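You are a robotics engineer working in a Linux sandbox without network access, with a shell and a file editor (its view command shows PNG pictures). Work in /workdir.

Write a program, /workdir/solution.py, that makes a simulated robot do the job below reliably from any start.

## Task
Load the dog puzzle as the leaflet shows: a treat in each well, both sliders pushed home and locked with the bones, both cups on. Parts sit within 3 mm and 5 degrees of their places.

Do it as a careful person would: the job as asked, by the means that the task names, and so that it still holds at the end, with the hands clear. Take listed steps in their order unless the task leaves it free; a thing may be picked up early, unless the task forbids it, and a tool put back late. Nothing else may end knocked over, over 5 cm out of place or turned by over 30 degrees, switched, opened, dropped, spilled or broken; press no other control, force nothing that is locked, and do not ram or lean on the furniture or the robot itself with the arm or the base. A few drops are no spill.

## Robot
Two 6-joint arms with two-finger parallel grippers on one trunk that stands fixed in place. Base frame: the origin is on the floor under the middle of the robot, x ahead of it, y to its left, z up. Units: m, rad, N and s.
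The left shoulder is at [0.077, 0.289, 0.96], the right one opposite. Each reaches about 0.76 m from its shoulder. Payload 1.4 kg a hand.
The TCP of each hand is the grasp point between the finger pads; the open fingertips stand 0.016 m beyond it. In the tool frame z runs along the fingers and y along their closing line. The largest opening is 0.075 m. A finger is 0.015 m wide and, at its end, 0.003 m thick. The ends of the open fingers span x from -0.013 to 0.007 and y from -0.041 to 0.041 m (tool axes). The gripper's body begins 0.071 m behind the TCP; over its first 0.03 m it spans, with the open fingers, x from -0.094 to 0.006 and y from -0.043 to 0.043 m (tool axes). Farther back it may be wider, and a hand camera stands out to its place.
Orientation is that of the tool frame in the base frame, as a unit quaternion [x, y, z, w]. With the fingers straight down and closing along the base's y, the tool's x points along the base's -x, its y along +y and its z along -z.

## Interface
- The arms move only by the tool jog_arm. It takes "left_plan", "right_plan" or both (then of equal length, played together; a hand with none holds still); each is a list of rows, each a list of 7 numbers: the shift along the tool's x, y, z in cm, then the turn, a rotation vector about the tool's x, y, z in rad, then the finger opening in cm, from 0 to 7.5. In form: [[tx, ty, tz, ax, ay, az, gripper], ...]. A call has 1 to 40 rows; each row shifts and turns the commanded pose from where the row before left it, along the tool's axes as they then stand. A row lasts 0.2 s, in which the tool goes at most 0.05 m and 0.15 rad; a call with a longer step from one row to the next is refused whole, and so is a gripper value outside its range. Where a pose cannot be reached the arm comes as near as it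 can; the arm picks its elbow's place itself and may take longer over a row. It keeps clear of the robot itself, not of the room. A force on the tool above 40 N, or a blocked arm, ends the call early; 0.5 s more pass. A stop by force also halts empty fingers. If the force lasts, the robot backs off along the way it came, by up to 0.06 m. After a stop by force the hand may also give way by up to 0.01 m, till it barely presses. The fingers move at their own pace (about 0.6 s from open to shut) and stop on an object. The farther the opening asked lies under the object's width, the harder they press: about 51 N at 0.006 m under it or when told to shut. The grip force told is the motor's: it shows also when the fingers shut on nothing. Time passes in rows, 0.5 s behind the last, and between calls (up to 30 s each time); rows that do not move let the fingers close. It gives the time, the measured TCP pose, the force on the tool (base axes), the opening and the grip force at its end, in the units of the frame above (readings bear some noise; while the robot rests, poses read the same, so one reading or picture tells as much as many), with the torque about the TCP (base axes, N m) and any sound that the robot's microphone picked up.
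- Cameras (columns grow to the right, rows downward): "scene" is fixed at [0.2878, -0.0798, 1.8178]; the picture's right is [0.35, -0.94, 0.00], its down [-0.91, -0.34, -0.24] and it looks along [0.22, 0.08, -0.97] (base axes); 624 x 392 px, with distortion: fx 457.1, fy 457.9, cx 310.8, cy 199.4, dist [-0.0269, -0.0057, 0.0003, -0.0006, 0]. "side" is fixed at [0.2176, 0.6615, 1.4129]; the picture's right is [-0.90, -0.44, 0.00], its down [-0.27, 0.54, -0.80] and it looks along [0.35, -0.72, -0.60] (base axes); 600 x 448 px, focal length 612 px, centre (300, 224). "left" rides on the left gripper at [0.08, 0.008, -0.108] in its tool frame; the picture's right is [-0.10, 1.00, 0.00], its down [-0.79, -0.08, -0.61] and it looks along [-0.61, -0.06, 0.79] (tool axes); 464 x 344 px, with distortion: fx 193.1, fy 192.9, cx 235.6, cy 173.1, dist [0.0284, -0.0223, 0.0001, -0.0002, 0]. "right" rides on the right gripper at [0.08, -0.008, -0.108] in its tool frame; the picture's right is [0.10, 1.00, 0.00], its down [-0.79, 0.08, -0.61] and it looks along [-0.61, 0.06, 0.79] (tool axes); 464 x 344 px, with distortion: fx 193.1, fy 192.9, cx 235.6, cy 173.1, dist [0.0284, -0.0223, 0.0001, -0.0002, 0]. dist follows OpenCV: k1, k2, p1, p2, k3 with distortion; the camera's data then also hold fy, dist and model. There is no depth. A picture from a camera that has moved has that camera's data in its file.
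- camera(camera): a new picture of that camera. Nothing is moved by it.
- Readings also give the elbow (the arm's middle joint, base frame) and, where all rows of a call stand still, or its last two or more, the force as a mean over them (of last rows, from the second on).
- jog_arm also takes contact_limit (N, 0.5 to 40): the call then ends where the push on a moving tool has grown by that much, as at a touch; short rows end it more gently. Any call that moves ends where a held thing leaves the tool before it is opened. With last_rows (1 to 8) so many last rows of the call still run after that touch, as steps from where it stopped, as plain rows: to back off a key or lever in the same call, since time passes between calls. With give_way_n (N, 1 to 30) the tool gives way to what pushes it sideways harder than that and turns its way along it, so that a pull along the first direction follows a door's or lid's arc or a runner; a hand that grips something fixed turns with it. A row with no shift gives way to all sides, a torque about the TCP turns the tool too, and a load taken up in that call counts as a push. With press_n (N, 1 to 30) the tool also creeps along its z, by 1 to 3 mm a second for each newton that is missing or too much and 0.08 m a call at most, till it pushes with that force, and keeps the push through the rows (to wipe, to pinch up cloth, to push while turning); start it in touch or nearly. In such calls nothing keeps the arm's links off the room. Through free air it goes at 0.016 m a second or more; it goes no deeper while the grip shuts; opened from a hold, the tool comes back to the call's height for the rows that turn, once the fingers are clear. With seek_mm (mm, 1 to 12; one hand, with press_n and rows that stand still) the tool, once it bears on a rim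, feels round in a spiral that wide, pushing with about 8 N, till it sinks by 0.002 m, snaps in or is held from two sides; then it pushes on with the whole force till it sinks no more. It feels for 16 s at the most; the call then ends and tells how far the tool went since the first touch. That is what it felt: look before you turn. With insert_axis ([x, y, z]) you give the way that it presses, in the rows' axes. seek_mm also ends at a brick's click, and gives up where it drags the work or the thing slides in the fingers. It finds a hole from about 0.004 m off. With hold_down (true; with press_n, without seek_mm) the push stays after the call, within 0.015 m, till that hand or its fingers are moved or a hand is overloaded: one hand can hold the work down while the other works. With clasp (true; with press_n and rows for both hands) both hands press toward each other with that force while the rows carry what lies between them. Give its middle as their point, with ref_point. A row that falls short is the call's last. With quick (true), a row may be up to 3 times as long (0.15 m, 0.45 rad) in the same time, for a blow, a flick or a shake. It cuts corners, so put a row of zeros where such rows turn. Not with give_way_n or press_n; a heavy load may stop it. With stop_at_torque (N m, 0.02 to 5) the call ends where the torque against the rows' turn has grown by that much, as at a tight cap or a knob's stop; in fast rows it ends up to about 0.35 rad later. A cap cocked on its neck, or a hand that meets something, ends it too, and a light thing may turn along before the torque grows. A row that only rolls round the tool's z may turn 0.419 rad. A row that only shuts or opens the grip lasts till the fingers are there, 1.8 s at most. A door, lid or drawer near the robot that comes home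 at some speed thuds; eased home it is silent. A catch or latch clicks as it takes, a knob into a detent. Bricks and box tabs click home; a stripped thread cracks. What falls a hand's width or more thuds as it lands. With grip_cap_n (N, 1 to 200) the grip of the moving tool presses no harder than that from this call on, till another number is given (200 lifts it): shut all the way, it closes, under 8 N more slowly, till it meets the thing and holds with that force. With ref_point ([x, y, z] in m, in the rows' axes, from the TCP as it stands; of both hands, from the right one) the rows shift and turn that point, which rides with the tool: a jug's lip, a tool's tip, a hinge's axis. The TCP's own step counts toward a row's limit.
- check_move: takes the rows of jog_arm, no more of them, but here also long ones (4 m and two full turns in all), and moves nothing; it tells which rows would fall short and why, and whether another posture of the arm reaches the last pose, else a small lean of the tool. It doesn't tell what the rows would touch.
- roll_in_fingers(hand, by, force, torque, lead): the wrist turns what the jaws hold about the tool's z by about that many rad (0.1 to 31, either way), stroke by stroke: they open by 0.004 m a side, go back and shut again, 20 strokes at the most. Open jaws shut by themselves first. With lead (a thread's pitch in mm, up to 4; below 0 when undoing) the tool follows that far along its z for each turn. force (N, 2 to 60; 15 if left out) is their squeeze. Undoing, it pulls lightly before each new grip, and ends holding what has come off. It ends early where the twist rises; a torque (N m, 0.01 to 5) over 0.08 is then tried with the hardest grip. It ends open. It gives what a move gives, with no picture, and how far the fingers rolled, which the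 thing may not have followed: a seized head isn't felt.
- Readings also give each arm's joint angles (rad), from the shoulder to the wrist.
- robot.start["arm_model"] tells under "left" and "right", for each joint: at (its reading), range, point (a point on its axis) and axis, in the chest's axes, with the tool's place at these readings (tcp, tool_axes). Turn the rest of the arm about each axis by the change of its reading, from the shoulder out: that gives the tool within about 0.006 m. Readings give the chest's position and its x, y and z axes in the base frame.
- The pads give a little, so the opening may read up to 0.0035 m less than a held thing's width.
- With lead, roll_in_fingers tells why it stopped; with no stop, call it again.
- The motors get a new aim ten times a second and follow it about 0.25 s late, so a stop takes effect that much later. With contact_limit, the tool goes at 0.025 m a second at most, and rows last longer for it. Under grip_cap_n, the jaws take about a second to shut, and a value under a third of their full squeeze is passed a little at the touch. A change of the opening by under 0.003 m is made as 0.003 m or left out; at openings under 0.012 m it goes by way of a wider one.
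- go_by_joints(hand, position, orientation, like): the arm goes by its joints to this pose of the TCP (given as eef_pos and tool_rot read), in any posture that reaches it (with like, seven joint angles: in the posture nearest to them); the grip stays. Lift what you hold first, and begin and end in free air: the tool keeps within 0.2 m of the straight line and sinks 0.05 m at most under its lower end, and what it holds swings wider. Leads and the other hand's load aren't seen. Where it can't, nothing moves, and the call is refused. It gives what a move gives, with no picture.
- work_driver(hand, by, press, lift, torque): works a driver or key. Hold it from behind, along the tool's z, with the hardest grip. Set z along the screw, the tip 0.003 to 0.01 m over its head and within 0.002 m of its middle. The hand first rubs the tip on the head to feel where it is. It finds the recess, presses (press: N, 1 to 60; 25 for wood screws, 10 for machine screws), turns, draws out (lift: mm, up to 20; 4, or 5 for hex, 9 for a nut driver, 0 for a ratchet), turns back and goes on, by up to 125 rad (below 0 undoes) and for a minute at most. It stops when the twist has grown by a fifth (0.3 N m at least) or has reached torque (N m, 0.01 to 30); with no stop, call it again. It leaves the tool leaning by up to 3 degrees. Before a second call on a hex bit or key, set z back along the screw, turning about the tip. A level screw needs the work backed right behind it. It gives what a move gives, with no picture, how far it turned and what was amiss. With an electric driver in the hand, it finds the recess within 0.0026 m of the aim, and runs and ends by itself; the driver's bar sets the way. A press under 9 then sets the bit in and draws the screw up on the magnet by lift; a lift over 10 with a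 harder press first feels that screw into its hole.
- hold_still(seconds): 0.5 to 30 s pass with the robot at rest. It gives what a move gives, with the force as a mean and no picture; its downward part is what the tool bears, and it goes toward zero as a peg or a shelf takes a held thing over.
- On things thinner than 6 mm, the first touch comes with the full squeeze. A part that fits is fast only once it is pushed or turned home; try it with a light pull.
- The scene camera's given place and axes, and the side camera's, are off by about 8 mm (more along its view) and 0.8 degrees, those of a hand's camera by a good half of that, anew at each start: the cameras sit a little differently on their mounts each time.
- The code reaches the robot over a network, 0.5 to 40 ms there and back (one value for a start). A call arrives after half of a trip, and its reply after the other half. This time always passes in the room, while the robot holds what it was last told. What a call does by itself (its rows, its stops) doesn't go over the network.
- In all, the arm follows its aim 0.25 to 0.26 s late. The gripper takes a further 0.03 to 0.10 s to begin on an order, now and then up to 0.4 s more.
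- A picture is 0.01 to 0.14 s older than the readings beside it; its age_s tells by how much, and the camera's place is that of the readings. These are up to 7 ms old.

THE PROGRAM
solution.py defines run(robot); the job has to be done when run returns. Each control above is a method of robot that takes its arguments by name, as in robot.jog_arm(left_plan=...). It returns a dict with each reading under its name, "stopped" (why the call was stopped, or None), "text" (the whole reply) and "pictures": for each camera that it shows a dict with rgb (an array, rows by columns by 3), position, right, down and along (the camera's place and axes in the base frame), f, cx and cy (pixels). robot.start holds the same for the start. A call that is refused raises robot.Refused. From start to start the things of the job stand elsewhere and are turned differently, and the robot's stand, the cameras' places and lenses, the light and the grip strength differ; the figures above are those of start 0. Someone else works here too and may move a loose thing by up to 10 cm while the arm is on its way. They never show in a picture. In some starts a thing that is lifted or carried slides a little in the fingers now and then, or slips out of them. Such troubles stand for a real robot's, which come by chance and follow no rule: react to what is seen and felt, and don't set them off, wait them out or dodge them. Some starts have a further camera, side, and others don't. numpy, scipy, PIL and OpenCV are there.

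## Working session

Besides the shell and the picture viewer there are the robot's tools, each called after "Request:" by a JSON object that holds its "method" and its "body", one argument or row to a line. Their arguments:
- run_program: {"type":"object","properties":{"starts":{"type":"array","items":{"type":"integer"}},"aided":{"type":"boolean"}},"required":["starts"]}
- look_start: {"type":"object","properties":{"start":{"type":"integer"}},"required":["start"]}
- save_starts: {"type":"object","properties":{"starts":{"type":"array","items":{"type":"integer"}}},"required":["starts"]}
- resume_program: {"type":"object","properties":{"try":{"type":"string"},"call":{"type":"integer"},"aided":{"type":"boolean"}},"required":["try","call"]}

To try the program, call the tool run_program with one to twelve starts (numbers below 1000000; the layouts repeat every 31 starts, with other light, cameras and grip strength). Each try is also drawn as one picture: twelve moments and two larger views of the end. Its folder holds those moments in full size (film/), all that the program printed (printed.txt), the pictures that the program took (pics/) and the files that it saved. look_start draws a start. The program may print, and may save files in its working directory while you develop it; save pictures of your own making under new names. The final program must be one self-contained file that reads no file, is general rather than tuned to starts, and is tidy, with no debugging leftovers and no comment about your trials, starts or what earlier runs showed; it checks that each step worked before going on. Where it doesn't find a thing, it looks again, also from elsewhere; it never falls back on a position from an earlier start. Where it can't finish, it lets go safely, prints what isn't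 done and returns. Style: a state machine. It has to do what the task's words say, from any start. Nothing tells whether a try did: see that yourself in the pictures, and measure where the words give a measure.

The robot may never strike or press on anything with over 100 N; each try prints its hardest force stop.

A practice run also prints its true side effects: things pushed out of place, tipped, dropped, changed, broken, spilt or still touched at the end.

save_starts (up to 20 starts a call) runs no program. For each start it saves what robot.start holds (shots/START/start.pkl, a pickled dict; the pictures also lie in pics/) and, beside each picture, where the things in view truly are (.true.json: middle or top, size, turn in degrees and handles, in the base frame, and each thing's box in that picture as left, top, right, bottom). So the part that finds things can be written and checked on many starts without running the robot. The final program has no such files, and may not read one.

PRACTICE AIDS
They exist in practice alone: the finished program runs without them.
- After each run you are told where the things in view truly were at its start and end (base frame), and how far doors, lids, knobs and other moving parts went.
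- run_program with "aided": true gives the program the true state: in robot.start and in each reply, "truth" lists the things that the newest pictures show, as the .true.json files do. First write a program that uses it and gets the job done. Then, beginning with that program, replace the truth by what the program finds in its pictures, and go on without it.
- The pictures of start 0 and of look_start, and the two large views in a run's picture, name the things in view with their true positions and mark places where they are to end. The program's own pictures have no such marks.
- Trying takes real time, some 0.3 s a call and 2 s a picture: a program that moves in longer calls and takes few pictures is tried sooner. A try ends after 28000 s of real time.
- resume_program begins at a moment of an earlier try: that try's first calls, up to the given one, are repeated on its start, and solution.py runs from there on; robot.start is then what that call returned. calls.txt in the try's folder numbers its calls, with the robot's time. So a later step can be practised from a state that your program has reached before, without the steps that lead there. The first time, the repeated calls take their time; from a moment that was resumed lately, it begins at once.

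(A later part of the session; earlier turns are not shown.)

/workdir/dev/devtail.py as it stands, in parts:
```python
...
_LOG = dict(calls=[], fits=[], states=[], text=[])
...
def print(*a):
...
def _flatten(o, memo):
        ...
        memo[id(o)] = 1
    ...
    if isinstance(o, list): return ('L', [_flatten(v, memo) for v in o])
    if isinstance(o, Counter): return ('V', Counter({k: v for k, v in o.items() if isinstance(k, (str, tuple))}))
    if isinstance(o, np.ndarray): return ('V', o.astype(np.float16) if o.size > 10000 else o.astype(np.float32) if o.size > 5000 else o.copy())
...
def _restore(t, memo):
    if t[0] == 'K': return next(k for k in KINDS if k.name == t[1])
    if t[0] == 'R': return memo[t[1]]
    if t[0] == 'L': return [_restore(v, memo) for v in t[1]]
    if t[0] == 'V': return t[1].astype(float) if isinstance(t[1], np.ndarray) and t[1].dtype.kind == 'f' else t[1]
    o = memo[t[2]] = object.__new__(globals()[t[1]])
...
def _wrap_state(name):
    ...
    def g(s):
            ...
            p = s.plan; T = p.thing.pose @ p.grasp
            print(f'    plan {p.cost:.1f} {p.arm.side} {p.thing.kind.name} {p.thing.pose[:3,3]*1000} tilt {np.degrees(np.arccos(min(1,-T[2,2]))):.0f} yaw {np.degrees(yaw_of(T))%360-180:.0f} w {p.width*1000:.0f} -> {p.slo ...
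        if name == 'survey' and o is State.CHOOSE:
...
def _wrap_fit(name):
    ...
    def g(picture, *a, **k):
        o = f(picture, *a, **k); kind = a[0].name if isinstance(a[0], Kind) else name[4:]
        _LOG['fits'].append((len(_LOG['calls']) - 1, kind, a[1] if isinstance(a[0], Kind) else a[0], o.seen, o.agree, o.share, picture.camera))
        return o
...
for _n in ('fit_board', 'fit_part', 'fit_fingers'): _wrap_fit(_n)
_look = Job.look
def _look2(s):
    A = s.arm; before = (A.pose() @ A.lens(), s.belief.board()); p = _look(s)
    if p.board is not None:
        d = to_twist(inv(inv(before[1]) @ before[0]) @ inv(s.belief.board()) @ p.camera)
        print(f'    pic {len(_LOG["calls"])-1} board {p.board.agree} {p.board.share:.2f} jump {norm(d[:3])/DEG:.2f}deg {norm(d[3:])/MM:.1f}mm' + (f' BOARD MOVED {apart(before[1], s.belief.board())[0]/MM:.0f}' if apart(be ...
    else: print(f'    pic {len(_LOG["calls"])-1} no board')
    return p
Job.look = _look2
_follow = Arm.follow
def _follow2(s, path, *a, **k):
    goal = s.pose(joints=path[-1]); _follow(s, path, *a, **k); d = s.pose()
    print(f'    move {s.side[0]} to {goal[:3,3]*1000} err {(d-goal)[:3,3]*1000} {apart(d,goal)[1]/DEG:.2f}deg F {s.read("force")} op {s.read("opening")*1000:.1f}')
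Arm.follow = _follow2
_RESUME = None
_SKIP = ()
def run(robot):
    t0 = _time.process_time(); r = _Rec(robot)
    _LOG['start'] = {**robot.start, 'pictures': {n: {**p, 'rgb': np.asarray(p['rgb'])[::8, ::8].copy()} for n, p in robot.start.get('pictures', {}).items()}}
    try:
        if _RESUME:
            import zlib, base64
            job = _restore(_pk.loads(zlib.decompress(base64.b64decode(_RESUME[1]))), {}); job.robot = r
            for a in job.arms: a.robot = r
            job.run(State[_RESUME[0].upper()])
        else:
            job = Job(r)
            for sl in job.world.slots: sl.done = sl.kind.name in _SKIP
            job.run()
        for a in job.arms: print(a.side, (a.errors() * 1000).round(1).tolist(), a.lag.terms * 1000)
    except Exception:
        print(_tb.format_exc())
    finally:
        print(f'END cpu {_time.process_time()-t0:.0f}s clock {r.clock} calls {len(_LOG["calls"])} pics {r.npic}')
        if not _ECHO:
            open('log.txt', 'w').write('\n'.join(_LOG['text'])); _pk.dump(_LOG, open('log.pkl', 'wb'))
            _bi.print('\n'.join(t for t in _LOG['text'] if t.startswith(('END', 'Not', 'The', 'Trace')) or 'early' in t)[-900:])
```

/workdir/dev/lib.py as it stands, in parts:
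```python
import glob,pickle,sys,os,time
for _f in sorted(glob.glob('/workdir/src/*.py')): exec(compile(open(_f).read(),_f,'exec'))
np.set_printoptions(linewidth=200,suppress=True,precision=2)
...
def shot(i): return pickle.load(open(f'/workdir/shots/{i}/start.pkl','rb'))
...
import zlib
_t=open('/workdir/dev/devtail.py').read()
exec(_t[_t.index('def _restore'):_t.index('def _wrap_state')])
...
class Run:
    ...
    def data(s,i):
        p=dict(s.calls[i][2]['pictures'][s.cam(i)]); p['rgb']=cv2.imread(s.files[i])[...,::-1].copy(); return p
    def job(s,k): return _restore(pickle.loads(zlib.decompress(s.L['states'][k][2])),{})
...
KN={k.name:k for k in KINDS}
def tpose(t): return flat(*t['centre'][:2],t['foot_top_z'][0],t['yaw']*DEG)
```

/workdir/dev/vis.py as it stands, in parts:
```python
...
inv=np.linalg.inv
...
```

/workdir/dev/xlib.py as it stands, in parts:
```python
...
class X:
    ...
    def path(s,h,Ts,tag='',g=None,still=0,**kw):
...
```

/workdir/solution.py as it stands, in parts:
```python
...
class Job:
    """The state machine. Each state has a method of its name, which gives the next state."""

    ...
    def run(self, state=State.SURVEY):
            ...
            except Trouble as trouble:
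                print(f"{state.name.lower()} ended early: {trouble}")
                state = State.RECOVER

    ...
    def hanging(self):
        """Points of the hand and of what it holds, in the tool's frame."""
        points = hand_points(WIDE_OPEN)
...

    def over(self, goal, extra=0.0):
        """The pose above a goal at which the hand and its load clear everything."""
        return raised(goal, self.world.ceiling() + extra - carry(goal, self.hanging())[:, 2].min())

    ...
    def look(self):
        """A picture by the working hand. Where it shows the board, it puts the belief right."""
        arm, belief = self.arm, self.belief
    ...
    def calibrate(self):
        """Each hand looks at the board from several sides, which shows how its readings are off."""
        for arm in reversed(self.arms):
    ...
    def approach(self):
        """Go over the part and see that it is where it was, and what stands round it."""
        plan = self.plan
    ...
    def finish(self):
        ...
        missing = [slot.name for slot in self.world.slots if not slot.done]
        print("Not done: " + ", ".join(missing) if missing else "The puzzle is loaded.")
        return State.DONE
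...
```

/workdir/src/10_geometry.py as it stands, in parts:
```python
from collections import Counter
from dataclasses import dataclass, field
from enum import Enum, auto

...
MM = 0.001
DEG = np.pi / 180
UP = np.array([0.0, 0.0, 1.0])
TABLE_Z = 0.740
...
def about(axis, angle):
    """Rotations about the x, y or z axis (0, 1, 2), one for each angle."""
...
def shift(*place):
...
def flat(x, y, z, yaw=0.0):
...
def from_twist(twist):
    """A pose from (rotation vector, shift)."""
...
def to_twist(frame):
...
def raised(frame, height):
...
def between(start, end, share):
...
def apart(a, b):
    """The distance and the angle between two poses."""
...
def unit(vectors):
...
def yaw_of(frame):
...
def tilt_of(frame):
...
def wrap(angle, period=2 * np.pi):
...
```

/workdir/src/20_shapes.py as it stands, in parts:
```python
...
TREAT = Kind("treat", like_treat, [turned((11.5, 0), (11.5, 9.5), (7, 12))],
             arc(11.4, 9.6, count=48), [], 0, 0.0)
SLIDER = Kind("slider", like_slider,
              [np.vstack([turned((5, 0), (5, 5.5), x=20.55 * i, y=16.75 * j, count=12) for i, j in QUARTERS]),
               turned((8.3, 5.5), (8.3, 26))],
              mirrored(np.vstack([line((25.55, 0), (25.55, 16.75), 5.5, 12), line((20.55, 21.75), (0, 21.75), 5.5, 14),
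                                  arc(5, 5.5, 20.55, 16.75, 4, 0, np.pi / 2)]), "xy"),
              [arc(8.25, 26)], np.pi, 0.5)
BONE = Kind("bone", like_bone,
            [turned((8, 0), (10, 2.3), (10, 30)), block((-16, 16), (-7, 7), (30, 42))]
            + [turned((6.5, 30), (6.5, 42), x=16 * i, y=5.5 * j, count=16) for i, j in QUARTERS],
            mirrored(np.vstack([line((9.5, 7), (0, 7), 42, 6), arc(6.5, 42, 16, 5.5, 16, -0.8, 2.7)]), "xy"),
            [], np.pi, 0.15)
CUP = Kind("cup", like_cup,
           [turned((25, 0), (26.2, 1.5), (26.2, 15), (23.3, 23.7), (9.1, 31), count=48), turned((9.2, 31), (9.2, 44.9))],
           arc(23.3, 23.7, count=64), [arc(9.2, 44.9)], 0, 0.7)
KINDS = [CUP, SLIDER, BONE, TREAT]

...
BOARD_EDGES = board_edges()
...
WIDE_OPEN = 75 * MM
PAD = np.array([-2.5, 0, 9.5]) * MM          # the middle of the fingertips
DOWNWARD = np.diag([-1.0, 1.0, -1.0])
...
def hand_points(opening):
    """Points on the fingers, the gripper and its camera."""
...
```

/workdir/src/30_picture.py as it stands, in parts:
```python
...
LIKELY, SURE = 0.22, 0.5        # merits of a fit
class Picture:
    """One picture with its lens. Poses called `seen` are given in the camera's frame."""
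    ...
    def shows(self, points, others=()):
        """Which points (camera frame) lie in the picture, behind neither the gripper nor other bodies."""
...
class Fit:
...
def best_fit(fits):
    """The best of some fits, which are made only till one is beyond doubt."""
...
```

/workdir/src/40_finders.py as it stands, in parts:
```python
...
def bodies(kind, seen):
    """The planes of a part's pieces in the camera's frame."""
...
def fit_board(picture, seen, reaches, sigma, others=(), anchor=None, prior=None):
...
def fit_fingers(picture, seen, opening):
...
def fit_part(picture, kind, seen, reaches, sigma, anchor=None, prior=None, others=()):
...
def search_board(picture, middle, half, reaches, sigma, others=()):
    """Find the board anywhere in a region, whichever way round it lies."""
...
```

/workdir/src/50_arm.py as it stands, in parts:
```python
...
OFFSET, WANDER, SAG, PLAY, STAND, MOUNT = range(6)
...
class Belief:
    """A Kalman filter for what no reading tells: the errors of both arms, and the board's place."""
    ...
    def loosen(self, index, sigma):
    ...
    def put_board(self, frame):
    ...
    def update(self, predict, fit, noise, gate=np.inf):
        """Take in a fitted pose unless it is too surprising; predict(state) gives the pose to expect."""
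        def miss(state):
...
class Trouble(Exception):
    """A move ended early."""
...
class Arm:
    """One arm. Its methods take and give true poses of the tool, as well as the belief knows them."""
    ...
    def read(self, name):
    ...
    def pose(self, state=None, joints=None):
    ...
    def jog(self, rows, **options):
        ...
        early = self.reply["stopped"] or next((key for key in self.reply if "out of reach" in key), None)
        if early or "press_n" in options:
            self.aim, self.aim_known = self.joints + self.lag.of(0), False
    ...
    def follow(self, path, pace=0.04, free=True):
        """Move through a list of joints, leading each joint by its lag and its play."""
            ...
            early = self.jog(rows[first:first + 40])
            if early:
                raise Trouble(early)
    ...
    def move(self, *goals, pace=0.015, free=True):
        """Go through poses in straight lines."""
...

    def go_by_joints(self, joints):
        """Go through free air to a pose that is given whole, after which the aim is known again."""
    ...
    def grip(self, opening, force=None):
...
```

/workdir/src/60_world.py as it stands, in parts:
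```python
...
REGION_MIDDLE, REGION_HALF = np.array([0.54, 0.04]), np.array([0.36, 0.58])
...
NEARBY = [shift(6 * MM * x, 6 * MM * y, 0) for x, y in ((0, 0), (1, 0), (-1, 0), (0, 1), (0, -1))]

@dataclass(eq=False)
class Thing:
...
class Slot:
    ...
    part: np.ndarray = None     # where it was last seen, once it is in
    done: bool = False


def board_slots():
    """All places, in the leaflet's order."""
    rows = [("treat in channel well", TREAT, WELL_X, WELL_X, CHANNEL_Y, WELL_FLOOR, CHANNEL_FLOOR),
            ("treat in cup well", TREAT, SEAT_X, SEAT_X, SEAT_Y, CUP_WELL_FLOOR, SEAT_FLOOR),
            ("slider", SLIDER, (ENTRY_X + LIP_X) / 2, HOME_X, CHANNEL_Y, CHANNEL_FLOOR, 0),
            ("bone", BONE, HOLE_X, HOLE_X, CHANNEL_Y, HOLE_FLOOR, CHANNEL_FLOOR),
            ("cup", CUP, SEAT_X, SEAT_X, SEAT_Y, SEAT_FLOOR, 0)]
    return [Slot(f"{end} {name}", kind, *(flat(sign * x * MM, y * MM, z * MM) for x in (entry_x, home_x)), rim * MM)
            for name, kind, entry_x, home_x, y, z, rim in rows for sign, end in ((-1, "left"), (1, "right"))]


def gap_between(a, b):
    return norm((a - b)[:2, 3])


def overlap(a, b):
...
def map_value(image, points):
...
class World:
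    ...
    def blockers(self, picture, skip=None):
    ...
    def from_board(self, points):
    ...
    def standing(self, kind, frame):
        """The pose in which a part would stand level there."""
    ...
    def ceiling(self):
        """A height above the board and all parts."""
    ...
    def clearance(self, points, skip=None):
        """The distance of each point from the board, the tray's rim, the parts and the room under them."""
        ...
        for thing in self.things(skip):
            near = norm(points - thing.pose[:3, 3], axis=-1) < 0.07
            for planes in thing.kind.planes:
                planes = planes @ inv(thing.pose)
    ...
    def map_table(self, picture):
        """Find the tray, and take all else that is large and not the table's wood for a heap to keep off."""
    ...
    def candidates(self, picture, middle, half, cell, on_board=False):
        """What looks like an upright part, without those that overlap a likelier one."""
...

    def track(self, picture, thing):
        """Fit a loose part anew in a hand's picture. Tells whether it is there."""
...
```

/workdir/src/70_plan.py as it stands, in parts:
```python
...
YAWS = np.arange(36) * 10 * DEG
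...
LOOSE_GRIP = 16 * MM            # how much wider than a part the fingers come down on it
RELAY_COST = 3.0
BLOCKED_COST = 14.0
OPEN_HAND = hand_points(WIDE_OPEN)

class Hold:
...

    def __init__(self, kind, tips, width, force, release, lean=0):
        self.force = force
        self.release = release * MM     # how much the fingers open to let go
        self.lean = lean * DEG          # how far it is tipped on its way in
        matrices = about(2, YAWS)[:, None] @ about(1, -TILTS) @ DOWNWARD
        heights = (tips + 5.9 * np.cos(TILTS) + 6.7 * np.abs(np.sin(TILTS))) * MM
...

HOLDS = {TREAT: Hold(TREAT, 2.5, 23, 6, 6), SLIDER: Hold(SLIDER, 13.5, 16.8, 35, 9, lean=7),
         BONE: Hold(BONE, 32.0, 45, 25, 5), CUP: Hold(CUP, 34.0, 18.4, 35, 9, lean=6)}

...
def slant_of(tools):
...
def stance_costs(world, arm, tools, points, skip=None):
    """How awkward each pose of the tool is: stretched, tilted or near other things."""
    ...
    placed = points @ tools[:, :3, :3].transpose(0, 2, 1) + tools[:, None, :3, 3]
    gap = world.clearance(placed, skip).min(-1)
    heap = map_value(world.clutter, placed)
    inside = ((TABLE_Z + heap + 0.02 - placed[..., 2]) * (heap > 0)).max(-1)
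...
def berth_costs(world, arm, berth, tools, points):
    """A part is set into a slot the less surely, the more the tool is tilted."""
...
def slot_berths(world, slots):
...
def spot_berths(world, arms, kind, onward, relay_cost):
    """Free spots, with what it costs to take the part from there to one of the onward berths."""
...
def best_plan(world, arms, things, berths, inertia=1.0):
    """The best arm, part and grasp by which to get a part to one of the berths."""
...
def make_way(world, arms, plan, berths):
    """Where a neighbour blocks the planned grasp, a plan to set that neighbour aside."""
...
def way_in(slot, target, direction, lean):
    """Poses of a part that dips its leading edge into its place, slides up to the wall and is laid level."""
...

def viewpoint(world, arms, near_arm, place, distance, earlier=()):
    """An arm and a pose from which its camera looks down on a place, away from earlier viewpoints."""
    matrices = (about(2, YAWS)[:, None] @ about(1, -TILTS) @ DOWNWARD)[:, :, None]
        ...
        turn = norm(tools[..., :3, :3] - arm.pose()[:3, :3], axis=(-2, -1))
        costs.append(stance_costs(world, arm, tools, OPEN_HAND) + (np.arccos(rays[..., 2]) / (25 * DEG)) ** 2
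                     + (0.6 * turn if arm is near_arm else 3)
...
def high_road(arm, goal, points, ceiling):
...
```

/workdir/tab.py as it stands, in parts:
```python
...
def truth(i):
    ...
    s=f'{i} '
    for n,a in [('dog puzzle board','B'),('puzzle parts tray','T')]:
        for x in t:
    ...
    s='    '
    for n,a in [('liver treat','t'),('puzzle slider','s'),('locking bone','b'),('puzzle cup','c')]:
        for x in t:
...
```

```bash
cd /workdir; python3 - <<'E'
def sub(f,a,b,n=1):
    s=open(f).read(); assert a in s,(f,a); open(f,'w').write(s.replace(a,b) if n==0 else s.replace(a,b,n))
f='src/60_world.py'
s=open(f).read()
i=s.index('    def track(self'); 
s=s[:i]+'''    def fit_standing(self, picture, kind, guesses, skip, lean=0.1 * DEG, rise=0.1 * MM):
        """The best fit of a part from some guesses, first close by and then farther off."""
        others = self.blockers(picture, skip)
        sigma = [lean, lean, 10 * DEG if kind.period else 1e-4, 8 * MM, 8 * MM, rise]
        starts = ([(guess, (5, 3, 2, 2)) for guess in guesses]
                  + [(near @ guess, (12, 9, 6, 4, 3, 2)) for near in NEARBY for guess in guesses])
        return best_fit(fit_part(picture, kind, inv(picture.camera) @ guess, reaches, sigma, others=others)
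                        for guess, reaches in starts)

    def track(self, picture, thing):
        """Fit a loose part anew in a hand's picture. Tells whether it is there."""
        face = carry(inv(picture.camera) @ thing.pose, thing.kind.face[:, :3])
        if picture.shows(face, self.blockers(picture, thing)).mean() < 0.3:
            return False
        fit = self.fit_standing(picture, thing.kind, [self.standing(thing.kind, thing.pose)], thing)
        if fit.merit < SURE:
            leaning = self.fit_standing(picture, thing.kind, [thing.pose], thing, 6 * DEG, 3 * MM)
            fit = leaning if leaning.merit > fit.merit + 0.15 else fit
        if fit.merit < LIKELY:
            return False
        thing.pose, thing.score = picture.camera @ fit.seen, max(thing.score, 0.8)
        return True

    def scan(self, picture, middle, half, on_board=False):
        """Put right what is known of the loose parts round a place. Gives those that the picture shows."""
        found = [thing for thing in self.loose
                 if norm(thing.pose[:2, 3] - middle) < half + 0.05 and self.track(picture, thing)]
        placed = [thing for thing in self.things() if thing not in self.loose]
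        for new in self.candidates(picture, middle, (half, half), 1.25 * MM, on_board):
            if not any(overlap(new, old) for old in found + placed) and self.track(picture, new):
                self.loose = [old for old in self.loose if old in found or not overlap(new, old)] + [new]
                found.append(new)
        return found

    def find_in_slot(self, picture, slot):
        """The merit and the pose of the part in a slot. A treat is too small for its height to be seen."""
        board = self.belief.board()
        guesses = [slot.part, slot.home] + [between(slot.entry, slot.home, k / 4) for k in range(4) if slot.kind is SLIDER]
        freedom = () if slot.kind is TREAT else (4 * DEG, 2 * MM)
        fit = self.fit_standing(picture, slot.kind, [board @ guess for guess in guesses], slot, *freedom)
        return fit.merit, inv(board) @ picture.camera @ fit.seen
'''
open(f,'w').write(s)
sub(f,'''    done: bool = False

''','''    done: bool = False

    def seats(self, part, floor=None):
        """Whether a part lies level on the floor of this slot's recess."""
        x, y, z = (part - self.home)[:3, 3]
        if self.kind is TREAT:
            return np.hypot(x, y) < 8 * MM
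        if self.kind is SLIDER:
            x = 0
        yaw = wrap(yaw_of(part), self.kind.period) if self.kind.period else 0
        return (np.hypot(x, y) < 3 * MM and part[2, 3] - (floor or self.home[2, 3]) < 3.5 * MM
                and tilt_of(part) < 3.5 * DEG and abs(yaw) < 4 * DEG)

    def at_home(self, part):
        return self.seats(part) and gap_between(part, self.home) < (2.0 if self.kind in (TREAT, SLIDER) else 3.0) * MM

''')
f='src/70_plan.py'
sub(f,'def viewpoint(world, arms, near_arm, place, distance, earlier=()):\n    """An arm and a pose from which its camera looks down on a place, away from earlier viewpoints."""','def viewpoint(world, arms, near_arm, place, distance, slant, earlier):\n    """An arm and a pose from which its camera looks down on a place at some slant, away from earlier viewpoints."""')
sub(f,'(np.arccos(rays[..., 2]) / (25 * DEG)) ** 2','((np.arccos(rays[..., 2]) - slant) / (18 * DEG)) ** 2')
sub(f,'OPEN_HAND = hand_points(WIDE_OPEN)','OPEN_HAND, SHUT_HAND = hand_points(WIDE_OPEN), hand_points(0)')
f='src/50_arm.py'
sub(f,'''    def go_by_joints(self, joints):''','''    def miss(self, goal):
        """What the fingertips lack to be at a goal."""
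        return carry(goal, PAD) - carry(self.pose(), PAD)

    def settle(self, goal):
        """Go to a pose close by, and make up for what the readings show to be missing."""
        aim = goal
        for _ in range(3):
            self.move(aim)
            if norm(self.miss(goal)) < 1.1 * MM:
                break
            aim = shift(np.clip(0.6 * self.miss(goal), -2 * MM, 2 * MM)) @ aim

    def go_by_joints(self, joints):''')
sub(f,'''        if early or "press_n" in options:''','''        if early:''')
E
cat > src/80_job.py <<'E'


# ---------------------------------------------------------------- the job

LOOSE_FIT = [5 * DEG] * 3 + [20 * MM] * 3
SCENE_ERROR = [0.9 * DEG] * 3 + [9 * MM, 9 * MM, 14 * MM]
PARKED = np.array([0.55, 0.0, 1.9, 1.1, 0.0, 0.0])
EMPTY = 8 * MM                  # fingers nearer than this hold nothing
MOST_VISITS = 16                # of one state, with no slot done in between


class State(Enum):
    SURVEY = auto()
    CALIBRATE = auto()
    CHOOSE = auto()
    SEARCH = auto()
    APPROACH = auto()
    GRASP = auto()
    LIFT = auto()
    CARRY = auto()
    SET_DOWN = auto()
    INSERT = auto()
    RELEASE = auto()
    INSPECT = auto()
    PUSH = auto()
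    CENTRE = auto()
    REVIEW = auto()
    RECOVER = auto()
    FINISH = auto()
    DONE = auto()


class Job:
    """The state machine. Each state has a method of its name, which gives the next state."""

    def __init__(self, robot):
        self.robot = robot
        self.belief = Belief()
        self.world = World(self.belief)
        self.arms = [Arm(robot, side, self.belief) for side in ("left", "right")]
        self.arm = None             # the arm that is out over the table
        self.scene_camera = None
        self.calibrated = self.reviewed = self.giving_up = False
        self.board_seen = False     # in the last picture by a hand
        self.plan = None
        self.held = None            # the pose of the held part in the tool's frame
        self.slot = None            # the slot that is being worked on
        self.target = None          # where the held part goes: on the board if to a slot, else in the base frame
        self.last_place = None      # where a part went missing
        self.visits = Counter()

    def run(self, state=State.SURVEY):
        while state is not State.DONE:
            self.visits[state] += 1
            if self.visits[state] > MOST_VISITS:
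                state = State.FINISH
            try:
                state = getattr(self, state.name.lower())()
            except (Trouble, self.robot.Refused) as trouble:
                print(f"{state.name.lower()} ended early: {trouble}")
                state = State.RECOVER

    # ------------------------------------------------------------ moving

    def hanging(self):
        """Points of the hand and of what it holds, in the tool's frame."""
        return OPEN_HAND if self.held is None else np.vstack([OPEN_HAND, carry(self.held, self.plan.thing.kind.corners)])

    def over(self, goal, extra=0.0):
        """The pose above a goal at which the hand and its load clear everything."""
        return raised(goal, self.world.ceiling() + extra - carry(goal, self.hanging())[:, 2].min())

    def rise(self):
        arm = self.arm
        if self.over(arm.pose())[2, 3] > arm.pose()[2, 3]:
            arm.move(self.over(arm.pose(), 3 * MM))
        if not arm.aim_known:
            arm.go_by_joints(arm.joints)

    def travel(self, goal, opening=None):
        self.rise()
        if opening is not None:
            self.arm.opening = opening
        self.arm.follow(high_road(self.arm, goal, self.hanging(), self.world.ceiling()))

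    def park(self):
        if self.arm is not None:
            self.travel(self.arm.pose(joints=PARKED * (-self.arm.mirror, 1, 1, 1, 1, 1)))
        self.arm = None

    def use(self, arm):
        if arm is not self.arm:
            self.park()
        self.arm = arm

    def steer(self, aim, tolerance):
        """Bring the tool to the pose that aim(picture) gives, with a new picture after each move."""
        for _ in range(3):
            goal = aim(self.look())
            if norm(self.arm.miss(goal)) < tolerance and apart(goal, self.arm.pose())[1] < 1.2 * DEG:
                return
            self.arm.settle(goal)

    def stroke(self, starts, ends, costs):
        """Draw the shut fingertips over the board, along the handiest of some strokes."""
        board = self.belief.board()
        costs = [costs + 2 * (arm is not self.arm)
                 + sum(stance_costs(self.world, arm, board @ tools, SHUT_HAND, self.slot) for tools in (starts, ends))
                 for arm in self.arms]
        if np.min(costs) > 3 * BLOCKED_COST:
            raise Trouble(f"no room for the fingers at the {self.slot.name}")
        index, *which = np.unravel_index(np.argmin(costs), np.shape(costs))
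        start, end = starts[tuple(which)], ends[tuple(which)]
        self.use(self.arms[index])
        self.travel(self.over(board @ start), WIDE_OPEN)
        self.look()
        if not self.board_seen or apart(board, self.belief.board())[0] > 4 * MM:
            return
        board = self.belief.board()
        self.arm.grip(0, 10)
        self.arm.move(board @ raised(start, 8 * MM))
        self.arm.move(board @ start, pace=0.004, free=False)
        self.arm.move(board @ end, pace=0.006, free=False)
        if self.slot.kind is SLIDER:
            self.arm.move(board @ between(end, start, 12 * MM / gap_between(start, end)), free=False)
        self.rise()

    # ------------------------------------------------------------ looking

    def look(self):
        """A picture by the working hand. Where it shows the board, it puts the belief right."""
        arm, belief = self.arm, self.belief
        picture = arm.look()
        others = self.world.blockers(picture)
        if self.held is not None:
            others += bodies(self.plan.thing.kind, inv(arm.lens()) @ self.held)

        def predict(state):
            return inv(arm.pose(state) @ arm.lens(state)) @ belief.board(state)

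        seen = predict(belief.mean)
        fit = Fit(seen)
        if picture.shows(carry(seen, BOARD_EDGES[:, :3]), others).sum() > 150:
            fit = fit_board(picture, seen, (6, 4, 3, 2, 2), LOOSE_FIT, others)
            if fit.share < 0.7:
                wide = (18, 14, 10, 7, 5, 3, 2, 2)
                fit = max(fit, fit_board(picture, seen, wide, LOOSE_FIT, others),
                          search_board(picture, belief.board()[:2, 3], (0.3, 0.3), wide, LOOSE_FIT, others),
                          key=lambda fit: fit.agree)
        self.board_seen = fit.agree > 90 and fit.share > 0.55
        if self.board_seen:
            noise = inv(fit.information + np.eye(6)) + np.diag(np.square([0.04 * DEG] * 3 + [0.1 * MM] * 3))
            if not belief.update(predict, fit, noise, 40):
                belief.put_board(picture.camera @ fit.seen)
                belief.loosen(arm.index[WANDER], 0.004)
                belief.update(predict, fit, noise)
        picture.camera, picture.board = arm.pose() @ arm.lens(), belief.board()
        return picture

    def look_at(self, place, distance, slant, earlier=()):
        """A picture of a place from above, or None where no hand gets there."""
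        holding = self.held is not None
        found = viewpoint(self.world, [self.arm] if holding else self.arms, self.arm, place, distance, slant, earlier)
        if found is None:
            return None
        self.use(found[0])
        self.travel(found[1], None if holding else WIDE_OPEN)
        return self.look()

    def check_hold(self, picture):
        """See that the part is still in the fingers, and fit it anew, for it may have slid."""
        if self.arm.read("opening") < EMPTY:
            raise Trouble("the fingers are empty")
        lens, kind = self.arm.lens(), self.plan.thing.kind
        sigma = [1 * DEG, 4 * DEG, 6 * DEG if kind.period else 0.5 * DEG, 2 * MM, 0.7 * MM, 1.5 * MM]
        slips = [np.zeros(6)] + [sign * step for sign in (1, -1, 2, -2) for step in np.diag([0, 0.2, 0.2, 0.004, 0, 0.004])
                                 if step.any() and (kind.period or not step[2])]
        anchor = inv(lens) @ shift(PAD)
        fit = best_fit(fit_part(picture, kind, anchor @ from_twist(slip) @ shift(-PAD) @ self.held, (5, 3, 2, 2), sigma, anchor)
                       for slip in slips)
        if fit.merit > LIKELY:
            self.held = lens @ fit.seen

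    # ------------------------------------------------------------ what is next

    def open_slots(self):
        """The slots that the leaflet's present step still lacks."""
        todo = [slot for slot in self.world.slots if not slot.done]
        return [slot for slot in todo if slot.kind is todo[0].kind]

    def berths(self, kind, aside=False):
        """Where a part may go next. Going by way of the table costs more each time."""
        slots = [] if aside else slot_berths(self.world, self.open_slots())
        return slots + spot_berths(self.world, self.arms, kind, slots, RELAY_COST * (1 + self.visits[State.SET_DOWN]))

    # ------------------------------------------------------------ the states

    def survey(self):
        """With the hands out of the way, find the board, the tray and the parts in the scene camera's picture."""
        for arm in self.arms:
            if not self.calibrated or arm is self.arm:
                self.arm = arm
                self.park()
        world, picture = self.world, Picture(self.robot.camera(camera="scene")["pictures"]["scene"])
        if self.scene_camera is not None:
            picture.camera = self.scene_camera
        level = [0.2 * DEG, 0.2 * DEG, 5 * DEG, 20 * MM, 20 * MM, 0.2 * MM if self.scene_camera is not None else 10 * MM]
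        fit = search_board(picture, REGION_MIDDLE, REGION_HALF, (6, 4, 3, 2), level)
        if fit.agree < 150:
            return State.SURVEY
        board = picture.camera @ fit.seen
        distance, angle = apart(board, self.belief.board())
        if not self.calibrated:
            self.belief.put_board(board)
            return State.CALIBRATE
        if self.scene_camera is None:
            board = self.belief.board()
            fit = fit_board(picture, fit.seen, (3, 2, 2), SCENE_ERROR, anchor=np.eye(4), prior=inv(picture.told) @ board)
            picture.camera = self.scene_camera = board @ inv(fit.seen)
        elif distance > 4 * MM or angle > 2 * DEG:
            self.belief.put_board(board)
        world.map_table(picture)
        world.loose = ([thing for thing in world.loose if world.from_board(thing.pose[:3, 3]) < 0]
                       + world.candidates(picture, REGION_MIDDLE, REGION_HALF, 1.6 * MM))
        return State.CHOOSE

    def calibrate(self):
        """Each hand looks at the board from several sides, which shows how its readings are off."""
        stances = [(0, 15, 0, 0.15), (70, 5, 8, 0.11), (0, 30, -10, 0.10), (-70, 5, -8, 0.11), (0, 0, 10, 0.09)]
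        for arm in reversed(self.arms):
            self.use(arm)
            for roll, tilt, sway, height in stances:
                middle = self.belief.board()[:3, 3]
                out = (middle - arm.base[:3, 3]) * (1, 1, 0)
                matrix = (about(2, np.arctan2(out[1], out[0])) @ about(1, -tilt * DEG) @ about(0, sway * DEG)
                          @ about(2, roll * DEG) @ DOWNWARD)
                views = [pose(matrix, middle + height * UP - 0.03 * matrix[:, 0] - back * unit(out))
                         for back in np.arange(0, 0.5, 0.02)]
                view = next((view for view in views if arm.reaches(view, 0.2) and view[0, 3] < 0.55), None)
                if view is None:
                    continue
                self.travel(view, WIDE_OPEN)
                fingers = fit_fingers(self.look(), inv(arm.lens()), arm.read("opening"))
                if fingers.share > 0.6:
                    self.belief.update(lambda state: inv(arm.lens(state)), fingers,
                                       np.diag(np.square([1, 1, 1, 1.5 * MM, 0.5 * MM, 1.5 * MM])), 40)
        self.calibrated = True
        return State.SURVEY

    def choose(self):
        """Take the next step of the leaflet, with the handiest part, arm and grasp."""
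        world, slots = self.world, self.open_slots()
        if not slots:
            return State.FINISH if self.reviewed else State.REVIEW
        if self.giving_up:
            return State.FINISH
        self.slot = next((slot for slot in slots if slot.part is not None), None)
        if self.slot is not None:
            return State.INSPECT
        things = [thing for thing in world.loose if thing.kind is slots[0].kind
                  and (thing.score >= 0.8 or all(gap_between(snag, thing.pose) > 0.025 for snag in world.snags))]
        if not things:
            return State.SEARCH if self.arm is None else State.SURVEY
        berths = self.berths(slots[0].kind)
        self.plan = best_plan(world, self.arms, things, berths)
        if self.plan.cost > BLOCKED_COST:
            self.plan = make_way(world, self.arms, self.plan, berths)
        return State.APPROACH if self.plan.cost < 4 * BLOCKED_COST else State.SEARCH

    def search(self):
        """Look for a missing part with the hands' cameras, from where it was last outwards."""
        world, kind = self.world, self.open_slots()[0].kind
        first = self.last_place if self.last_place is not None else np.r_[REGION_MIDDLE, TABLE_Z]
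        grid = [np.array([x, y, TABLE_Z]) for x in np.arange(0.3, 0.75, 0.13) for y in np.arange(-0.39, 0.45, 0.13)]
        for place in sorted([np.r_[first[:2], TABLE_Z]] + grid, key=lambda place: norm(place - first)):
            picture = None if map_value(world.clutter, place) > 0.06 else self.look_at(place, 0.14, 0)
            if picture is not None and any(thing.kind is kind for on_board in (False, True)
                                           for thing in world.scan(picture, place[:2], 0.09, on_board)):
                return State.CHOOSE
        return State.FINISH

    def approach(self):
        """Go over the part and see that it is where it was, and what stands round it."""
        world, plan = self.world, self.plan
        self.use(plan.arm)
        self.last_place = plan.thing.pose[:3, 3]
        hover = self.over(plan.thing.pose @ plan.grasp, 10 * MM)
        self.travel(hover, WIDE_OPEN)
        same = [thing for thing in world.scan(self.look(), self.last_place[:2], 0.08)
                if thing.kind is plan.thing.kind and norm(thing.pose[:3, 3] - self.last_place) < 0.03]
        if not same:
            world.snags.append(hover)
            world.loose = [thing for thing in world.loose if thing is not plan.thing]
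            return State.SURVEY
        self.plan = plan = best_plan(world, self.arms, same, self.berths(plan.thing.kind, plan.aside), 5)
        distance, angle = apart(hover, self.over(plan.thing.pose @ plan.grasp, 10 * MM))
        if plan.cost > 4 * BLOCKED_COST:
            return State.CHOOSE
        return State.GRASP if plan.arm is self.arm and distance < 0.025 and angle < 25 * DEG else State.APPROACH

    def grasp(self):
        arm, plan, thing = self.arm, self.plan, self.plan.thing
        goal = thing.pose @ plan.grasp

        def aim(picture):
            if not self.world.track(picture, thing) or gap_between(goal, thing.pose @ plan.grasp) > 12 * MM:
                raise Trouble(f"the {thing.kind.name} is not between the fingers")
            return thing.pose @ plan.grasp

        self.world.snags.append(goal)
        arm.grip(plan.width + LOOSE_GRIP)
        arm.move(self.over(goal), raised(goal, 1 * MM))
        self.steer(aim, 1.8 * MM)
        arm.grip(0, HOLDS[thing.kind].force)
        if not EMPTY < arm.read("opening") < plan.width + 4 * MM:
            arm.grip(plan.width + LOOSE_GRIP)
            raise Trouble(f"the fingers did not close on the {thing.kind.name}")
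        self.world.snags.pop()
        self.world.loose.remove(thing)
        self.held = inv(arm.pose()) @ thing.pose
        self.held = shift(0, -carry(self.held, carry(plan.grasp, PAD))[1], 0) @ self.held
        return State.LIFT

    def lift(self):
        self.rise()
        self.check_hold(self.look())
        return State.CARRY

    def carry(self):
        """Bring the part over its slot, or over a free spot if it has to be taken anew."""
        world, arm, kind = self.world, self.arm, self.plan.thing.kind
        points, options = hand_points(self.plan.width + HOLDS[kind].release), []
        for berth in self.berths(kind, self.plan.aside):
            frames = berth.frame @ pose(about(2, YAWS))
            costs = berth.costs + berth_costs(world, arm, berth, frames @ inv(self.held), points)
            options.append((costs.min(), berth.slot, frames[costs.argmin()]))
        cost, self.slot, frame = min(options, key=lambda option: option[0])
        if not np.isfinite(cost):
            self.slot, frame = None, world.standing(kind, self.plan.thing.pose)
        board = self.belief.board()
        self.travel(self.over(frame @ inv(self.held)))
        picture = self.look()
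        self.check_hold(picture)
        if self.slot is None:
            self.target = frame
            taken = any(gap_between(frame, thing.pose) < kind.radius + thing.kind.radius
                        for thing in world.scan(picture, frame[:2, 3], 0.06))
            return State.CARRY if taken or apart(board, self.belief.board())[0] > 10 * MM else State.SET_DOWN
        self.target = inv(board) @ frame
        if not self.board_seen:
            self.look_at(board[:3, 3], 0.14, 0)
            return State.CARRY
        return State.CARRY if apart(frame, self.belief.board() @ self.target)[0] > 6 * MM else State.INSERT

    def set_down(self):
        goal = self.target @ inv(self.held)
        self.arm.move(raised(goal, 8 * MM))
        self.arm.move(raised(goal, -3 * MM), pace=0.004, free=False)
        return State.RELEASE

    def insert(self):
        """Lower the part into its slot, and see that it went in."""
        arm, slot, tries = self.arm, self.slot, self.visits[State.INSERT] - 1

        def tool(part):
            return self.belief.board() @ part @ inv(self.held)

        def aim(picture):
            self.check_hold(picture)
            if not self.board_seen or norm(arm.miss(tool(steps[0]))) > 15 * MM:
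                raise Trouble(f"the slot is not under the {slot.kind.name}")
            return tool(steps[0])

        steps = [self.target]
        if slot.kind is not TREAT:
            closing = unit((self.target @ inv(self.held))[:3, 1] * (1, 1, 0))
            directions = [np.array([0, 1, 0])] if slot.kind is SLIDER else [closing, np.cross(UP, closing)]
            lean = 0 if slot.kind is BONE and not tries else LEAN
            ways = [way_in(slot, self.target, sign * direction, lean) for direction in directions for sign in (1, -1)]
            costs = stance_costs(self.world, arm, tool(np.array(ways)[:, 2]), hand_points(arm.read("opening")))
            order = np.argsort(costs + 3 * (np.arange(len(ways)) > 1))
            steps = ways[order[tries % max(1, (costs < costs.min() + 10).sum())]]
        arm.move(tool(steps[0]))
        self.steer(aim, (1.2 if slot.kind is TREAT else 1.6) * MM)
        if slot.kind is TREAT:
            return State.RELEASE
        for step in steps[1:]:
            arm.move(tool(step), pace=0.003, free=False)
        self.check_hold(self.look())
        if slot.seats(inv(self.belief.board()) @ arm.pose() @ self.held, self.target[2, 3]):
            return State.RELEASE
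        self.plan.aside = tries % 3 == 2
        return State.LIFT

    def release(self):
        arm, thing = self.arm, self.plan.thing
        arm.grip(max(arm.read("opening"), self.plan.width) + HOLDS[thing.kind].release)
        thing.pose, self.held = arm.pose() @ self.held, None
        self.last_place = thing.pose[:3, 3]
        if self.slot is None:
            thing.pose = self.world.standing(thing.kind, thing.pose)
            self.world.loose.append(thing)
        else:
            self.slot.part = self.slot.entry
        self.rise()
        return State.CHOOSE

    def inspect(self):
        """See how the part lies in its slot; where in doubt, from other sides too."""
        slot, sightings, eyes = self.slot, [], []
        while len(eyes) < 3:
            place = carry(self.belief.board() @ slot.part, 0.6 * slot.kind.height * UP)
            picture = self.look_at(place, 0.07, 0 if slot.kind is TREAT else 30 * DEG, eyes)
            if picture is None:
                break
            eyes.append(picture.camera[:3, 3])
            merit, part = self.world.find_in_slot(picture, slot)
            if self.board_seen and merit > LIKELY:
                sightings.append((merit + 0.3 * slot.seats(part), part))
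                if slot.seats(part) or len(sightings) > 1:
                    break
        slot.part = max(sightings, key=lambda sighting: sighting[0])[1] if sightings else None
        if slot.part is None:
            return State.SURVEY
        if not slot.seats(slot.part):
            self.world.loose.append(Thing(slot.kind, self.belief.board() @ slot.part))
            slot.part = None
        elif slot.at_home(slot.part) or self.visits[State.CENTRE] > 4:
            slot.done = True
            self.visits.clear()
        else:
            return State.PUSH if slot.kind is SLIDER else State.CENTRE
        return State.CHOOSE

    def push(self):
        """Slide the slider home with the fingertips behind its knob, a little harder at each try."""
        slot, tools = self.slot, HOLDS[SLIDER].grasps
        way = unit((slot.home - slot.entry)[:3, 3])
        points = SHUT_HAND @ np.swapaxes(tools[..., :3, :3], -1, -2) + tools[..., None, :3, 3]
        ahead = np.where(points[..., 2] < SLIDER.height + 2 * MM, points @ way, 0).max(-1)
        touching = pose(about(2, 0 * ahead), -(ahead[..., None] + KNOB_RADIUS) * way) @ tools
        start = flat(slot.part[0, 3], *slot.home[1:3, 3]) @ shift(-8 * MM * way)
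        end = slot.home @ shift(min(1 + 4 * self.visits[State.PUSH], 16) * MM * way)
        self.stroke(start @ touching, end @ touching, (ahead / (8 * MM)) ** 2)
        slot.part = slot.home
        return State.INSPECT

    def centre(self):
        """Draw a treat to the middle of its well with the fingertips on its top."""
        slot = self.slot
        tools = raised(HOLDS[TREAT].grasps, TREAT.height - 6 * MM)
        start, end = shift(slot.part[:3, 3]), slot.home @ shift(1.2 * MM * unit((slot.home - slot.part)[:3, 3]))
        self.stroke(start @ tools, end @ tools, 0)
        return State.INSPECT

    def review(self):
        """Have everything that can still be seen inspected once more."""
        self.reviewed = True
        for slot in self.world.slots:
            slot.done = slot.kind is TREAT
        return State.CHOOSE

    def recover(self):
        if self.arm is None:
            return State.SURVEY
        if self.held is not None and self.arm.read("opening") > EMPTY:
            return State.LIFT
        if self.held is not None:
            self.last_place, self.held = self.arm.pose()[:3, 3], None
        self.rise()
        return State.SURVEY

    def finish(self):
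        """Put down what is still held, take the hand away and tell how things stand."""
        first, self.giving_up = not self.giving_up, True
        if self.held is not None and first:
            self.plan.aside = True
            self.visits.clear()
            return State.LIFT
        with suppress(Trouble, self.robot.Refused):
            if self.held is not None:
                self.target = self.world.standing(self.plan.thing.kind, self.arm.pose() @ self.held)
                self.slot = None
                self.set_down()
                self.release()
            self.park()
        missing = [slot.name for slot in self.world.slots if not slot.done]
        print("Not done: " + ", ".join(missing) if missing else "The puzzle is loaded.")
        return State.DONE


def run(robot):
    Job(robot).run()
E
python3 - <<'E'
def sub(f,a,b,n=1):
    s=open(f).read(); assert a in s,(f,a); open(f,'w').write(s.replace(a,b) if n==0 else s.replace(a,b,n))
import os; os.chdir('/workdir')
sub('src/10_geometry.py','from collections import Counter\n','from collections import Counter\nfrom contextlib import suppress\n')
sub('src/10_geometry.py','dataclass, field','dataclass')
f='src/70_plan.py'
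sub(f,', release, lean=0):',', release):')
sub(f,"        self.lean = lean * DEG          # how far it is tipped on its way in\n","")
sub(f,', lean=7)',')'); sub(f,', lean=6)',')')
sub(f,'RELAY_COST = 3.0\n','LEAN = 6.5 * DEG                # how far a part is tipped on its way in\nRELAY_COST = 3.0\n')
sub('src/20_shapes.py','KINDS = [CUP','KNOB_RADIUS = 8.3 * MM\nKINDS = [CUP')
f='dev/devtail.py'
s=open(f).read()
i=s.index('_look = Job.look'); j=s.index('_follow = Arm.follow')
s=s[:i]+'''_look = Job.look
def _look2(s):
    A = s.arm; before = (A.pose() @ A.lens(), s.belief.board()); n = len(_LOG['fits']); p = _look(s)
    F = [f for f in _LOG['fits'][n:] if f[1] == 'board']; f = max(F, key=lambda f: f[4]) if F else None
    if s.board_seen:
        d = to_twist(inv(inv(before[1]) @ before[0]) @ inv(s.belief.board()) @ p.camera)
        print(f'    pic {len(_LOG["calls"])-1} board {f[4]} {f[5]:.2f} jump {norm(d[:3])/DEG:.2f}deg {norm(d[3:])/MM:.1f}mm' + (f' BOARD MOVED {apart(before[1], s.belief.board())[0]/MM:.0f}' if apart(before[1], s.belief.board())[0] > .003 else ''))
    else: print(f'    pic {len(_LOG["calls"])-1} no board' + (f' ({f[4]} {f[5]:.2f})' if f else ''))
    return p
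Job.look = _look2
_UN = np.repeat([DEG, MM], 3)
_ch = Job.check_hold
def _ch2(s, p):
    b = s.held; n = len(_LOG['fits']); _ch(s, p); F = _LOG['fits'][n:]; f = max(F, key=lambda f: f[7])
    t = f'    held {f[4]} m{f[7]:.2f} n{len(F)} {to_twist(shift(-PAD) @ s.held @ inv(b) @ shift(PAD)) / _UN}'
    if s.slot is not None and s.target is not None:
        o = to_twist(inv(s.target) @ inv(s.belief.board()) @ s.arm.pose() @ s.held) / _UN
        if norm(o[3:]) < 30: t += f' off {o}'
    print(t)
Job.check_hold = _ch2
_tr = World.track
def _tr2(s, p, t):
    b = t.pose; n = len(_LOG['fits']); o = _tr(s, p, t); F = _LOG['fits'][n:]
    if F: f = max(F, key=lambda f: f[7]); print(f'    track {t.kind.name} {b[:2,3]*1000} {"ok" if o else "NO"} {f[4]} m{f[7]:.2f} n{len(F)} {(t.pose-b)[:3,3]*1000} tilt {tilt_of(t.pose)/DEG:.1f}')
    return o
World.track = _tr2
_fs = World.find_in_slot
def _fs2(s, p, slot):
    m, part = _fs(s, p, slot); e = inv(s.belief.board() @ slot.home) @ p.camera
    print(f'    inslot {slot.name} m{m:.2f} {to_twist(inv(slot.home) @ part) / _UN} seats {slot.seats(part)} slant {np.degrees(np.arccos(unit(e[:3,3])[2])):.0f}'); return m, part
World.find_in_slot = _fs2
_grip = Arm.grip
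def _grip2(s, *a, **k):
    _grip(s, *a, **k); print(f'    grip {s.opening*1000:.1f} -> {s.read("opening")*1000:.1f} F {s.read("gripper_force")}')
Arm.grip = _grip2
'''+s[j:]
s=s.replace("o.seen, o.agree, o.share, picture.camera))","o.seen.astype(np.float32), o.agree, o.share, picture.camera, o.merit))")
s=s.replace(""" -> {p.slot.name}', '' if p.relay is None else f'relay {p.relay[:2,3]*1000}')""","""', 'ASIDE' if p.aside else '')
        if name == 'carry': print('    to', s.slot.name if s.slot else s.target[:3, 3] * 1000)""")
s=s.replace("Counter({k: v for k, v in o.items() if isinstance(k, (str, tuple))}))","{k.name: v for k, v in o.items()}, 'C')").replace("return ('V', {k.name","return ('C', {k.name")
s=s.replace("    if t[0] == 'R': return memo[t[1]]\n","    if t[0] == 'R': return memo[t[1]]\n    if t[0] == 'C': return Counter({State[k]: v for k, v in t[1].items()})\n")
open(f,'w').write(s)
E
cat > dev/p1.py <<'E'
from lib import *
sys.path.insert(0,'..'); os.chdir('..')
from tab import truth
N={'liver treat':TREAT,'puzzle slider':SLIDER,'locking bone':BONE,'puzzle cup':CUP}
class FR: pass
for i in map(int,sys.argv[1:]):
    r=FR(); r.start=shot(i); J=Job(r); T=truth(i); W=J.world
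    for t in T:
        P=flat(*t['centre'][:2],t['foot_top_z'][0],t['yaw']*DEG) if 'foot_top_z' in t else None
        if t['name']=='dog puzzle board': J.belief.put_board(P)
        if t['name'] in N: W.loose.append(Thing(N[t['name']],P))
    W.map_table(Picture(r.start['pictures']['scene']))
    t=[t for t in T if 'tray' in t['name']][0]; W.tray=flat(*t['centre'][:2],.74,t['yaw']*DEG+np.pi/2)
    W.clutter[:, :60]=0; W.bare[:]=1
    s=f'{i}: '; t0=time.time()
    while J.open_slots() and len(s)<400:
        k=J.open_slots()[0].kind
        if not any(x.kind is k for x in W.loose): J.open_slots()[0].done=True; continue
        st=J.choose(); p=J.plan; G=p.thing.pose@p.grasp; k=p.thing.kind
        s+=f"{k.name[0]}{p.arm.side[0].upper()}{slant_of(G)/DEG:.0f}"+(f"w{p.width*1000:.0f}" if k is BONE else '')+f"({p.cost:.0f})"
        if st is not State.APPROACH: s+='FAIL'; break
        W.loose.remove(p.thing); opts=[]
        for b in J.berths(k,p.aside):
            fr=b.frame@pose(about(2,YAWS)); c=b.costs+berth_costs(W,p.arm,b,fr@p.grasp,hand_points(p.width+HOLDS[k].release)); opts.append((c.min(),b.slot,fr[c.argmin()]))
        c,sl,fr=min(opts,key=lambda o:o[0])
        if sl is None: p.thing.pose=fr; W.loose.append(p.thing); s+='!' if p.aside else '>'; J.visits[State.SET_DOWN]+=1
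        else: sl.done=True; sl.part=sl.home; s+=' '; J.visits.clear()
    print(s,f'{time.time()-t0:.0f}s',flush=True)
E
cd dev; timeout 550 python3 p1.py 0 14
```

```text
0: tL7(4) tL21(4) tR0(6)>tL0(3) tL28(7) sR14(5)>sL14(2) sR21(7)>sL21(2) bR14w24(6)>bL14w24(2) bR42w24(12)>bL21w24(3) cR35(7) cR48(10)>cL0(1)  39s
14: tR21(5) tR7(5)>tL0(2) tR7(7)>tL14(4) tL28(9) sR7(6)>sL21(3) sR14(8)>sL28(4) bR14w24(6)>bL21w24(2) bR48w24(15)>bL28w24(5) cR28(4) cR28(7)>cL0(1)  43s
```

```bash
cd /workdir; cat > dev/ed.py <<'E'
import os; os.chdir('/workdir')
def sub(f,a,b,n=1):
    f=next('src/'+x for x in os.listdir('src') if x.startswith(f)) if f.isdigit() else f
    s=open(f).read(); assert a in s,(f,a); open(f,'w').write(s.replace(a,b) if n==0 else s.replace(a,b,n))
E
cd dev; python3 - <<'E'
from ed import *
sub('70',"    gap = world.clearance(placed, skip).min(-1)\n","""    low, gap = placed[..., 2] < world.ceiling() - 4 * MM, np.ones(placed.shape[:-1])
    gap[low] = world.clearance(placed[low], skip)
    gap = gap.min(-1)
""")
sub('60',"""            near = norm(points - thing.pose[:3, 3], axis=-1) < 0.07
""","""            x, y, _ = thing.pose[:3, 3]
            near = np.hypot(points[:, 0] - x, points[:, 1] - y) < thing.kind.radius + 0.012 + 0.05 * tilt_of(thing.pose)
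""")
E
cd /workdir/dev; python3 -m cProfile -s cumtime p1.py 0 | head -30
```

```text
0: tL7(4) tL21(4) tR0(6)>tL0(3) tL28(7) sR14(5)>sL14(2) sR21(7)>sL21(2) bR14w24(6)>bL14w24(2) bR42w24(12)>bL21w24(3) cR35(7) cR48(10)>cL0(1)  17s
         2586075 function calls (2569651 primitive calls) in 17.532 seconds

   Ordered by: cumulative time

   ncalls  tottime  percall  cumtime  percall filename:lineno(function)
    543/1    0.005    0.000   17.537   17.537 {built-in method builtins.exec}
        1    0.003    0.003   17.537   17.537 p1.py:1(<module>)
      812    1.723    0.002   16.053    0.020 70_plan.py:60(stance_costs)
      812    1.982    0.002   11.576    0.014 60_world.py:107(clearance)
       16    0.000    0.000   11.192    0.699 80_job.py:250(choose)
       32    0.001    0.000   10.166    0.318 80_job.py:191(berths)
       32    0.120    0.004   10.164    0.318 70_plan.py:116(spot_berths)
      812    0.154    0.000    6.995    0.009 20_shapes.py:179(board_distance)
      436    0.065    0.000    6.257    0.014 70_plan.py:81(berth_costs)
       16    0.013    0.001    6.099    0.381 70_plan.py:128(best_plan)
      328    0.033    0.000    6.044    0.018 70_plan.py:86(grasp_costs)
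     3994    0.982    0.000    5.566    0.001 10_geometry.py:105(box_distance)
    69755    5.284    0.000    5.284    0.000 {method 'reduce' of 'numpy.ufunc' objects}
      972    0.228    0.000    4.518    0.005 20_shapes.py:159(recesses)
    39725    0.017    0.000    3.093    0.000 {method 'max' of 'numpy.ndarray' objects}
    39736    0.010    0.000    3.076    0.000 _methods.py:41(_amax)
     2916    0.216    0.000    2.921    0.001 20_shapes.py:162(<genexpr>)
     7425    0.520    0.000    2.641    0.000 _linalg.py:2623(norm)
     1005    0.004    0.000    1.803    0.002 60_world.py:91(from_tray)
      844    1.078    0.001    1.521    0.002 60_world.py:63(map_value)
     3888    0.317    0.000    1.338    0.000 20_shapes.py:164(<genexpr>)
     4872    1.181    0.000    1.181    0.000 10_geometry.py:111(prism_distance)
       72    0.002    0.000    1.156    0.016 __init__.py:1(<module>)
     1624    0.065    0.000    0.876    0.001 50_arm.py:175(joints_for)
```

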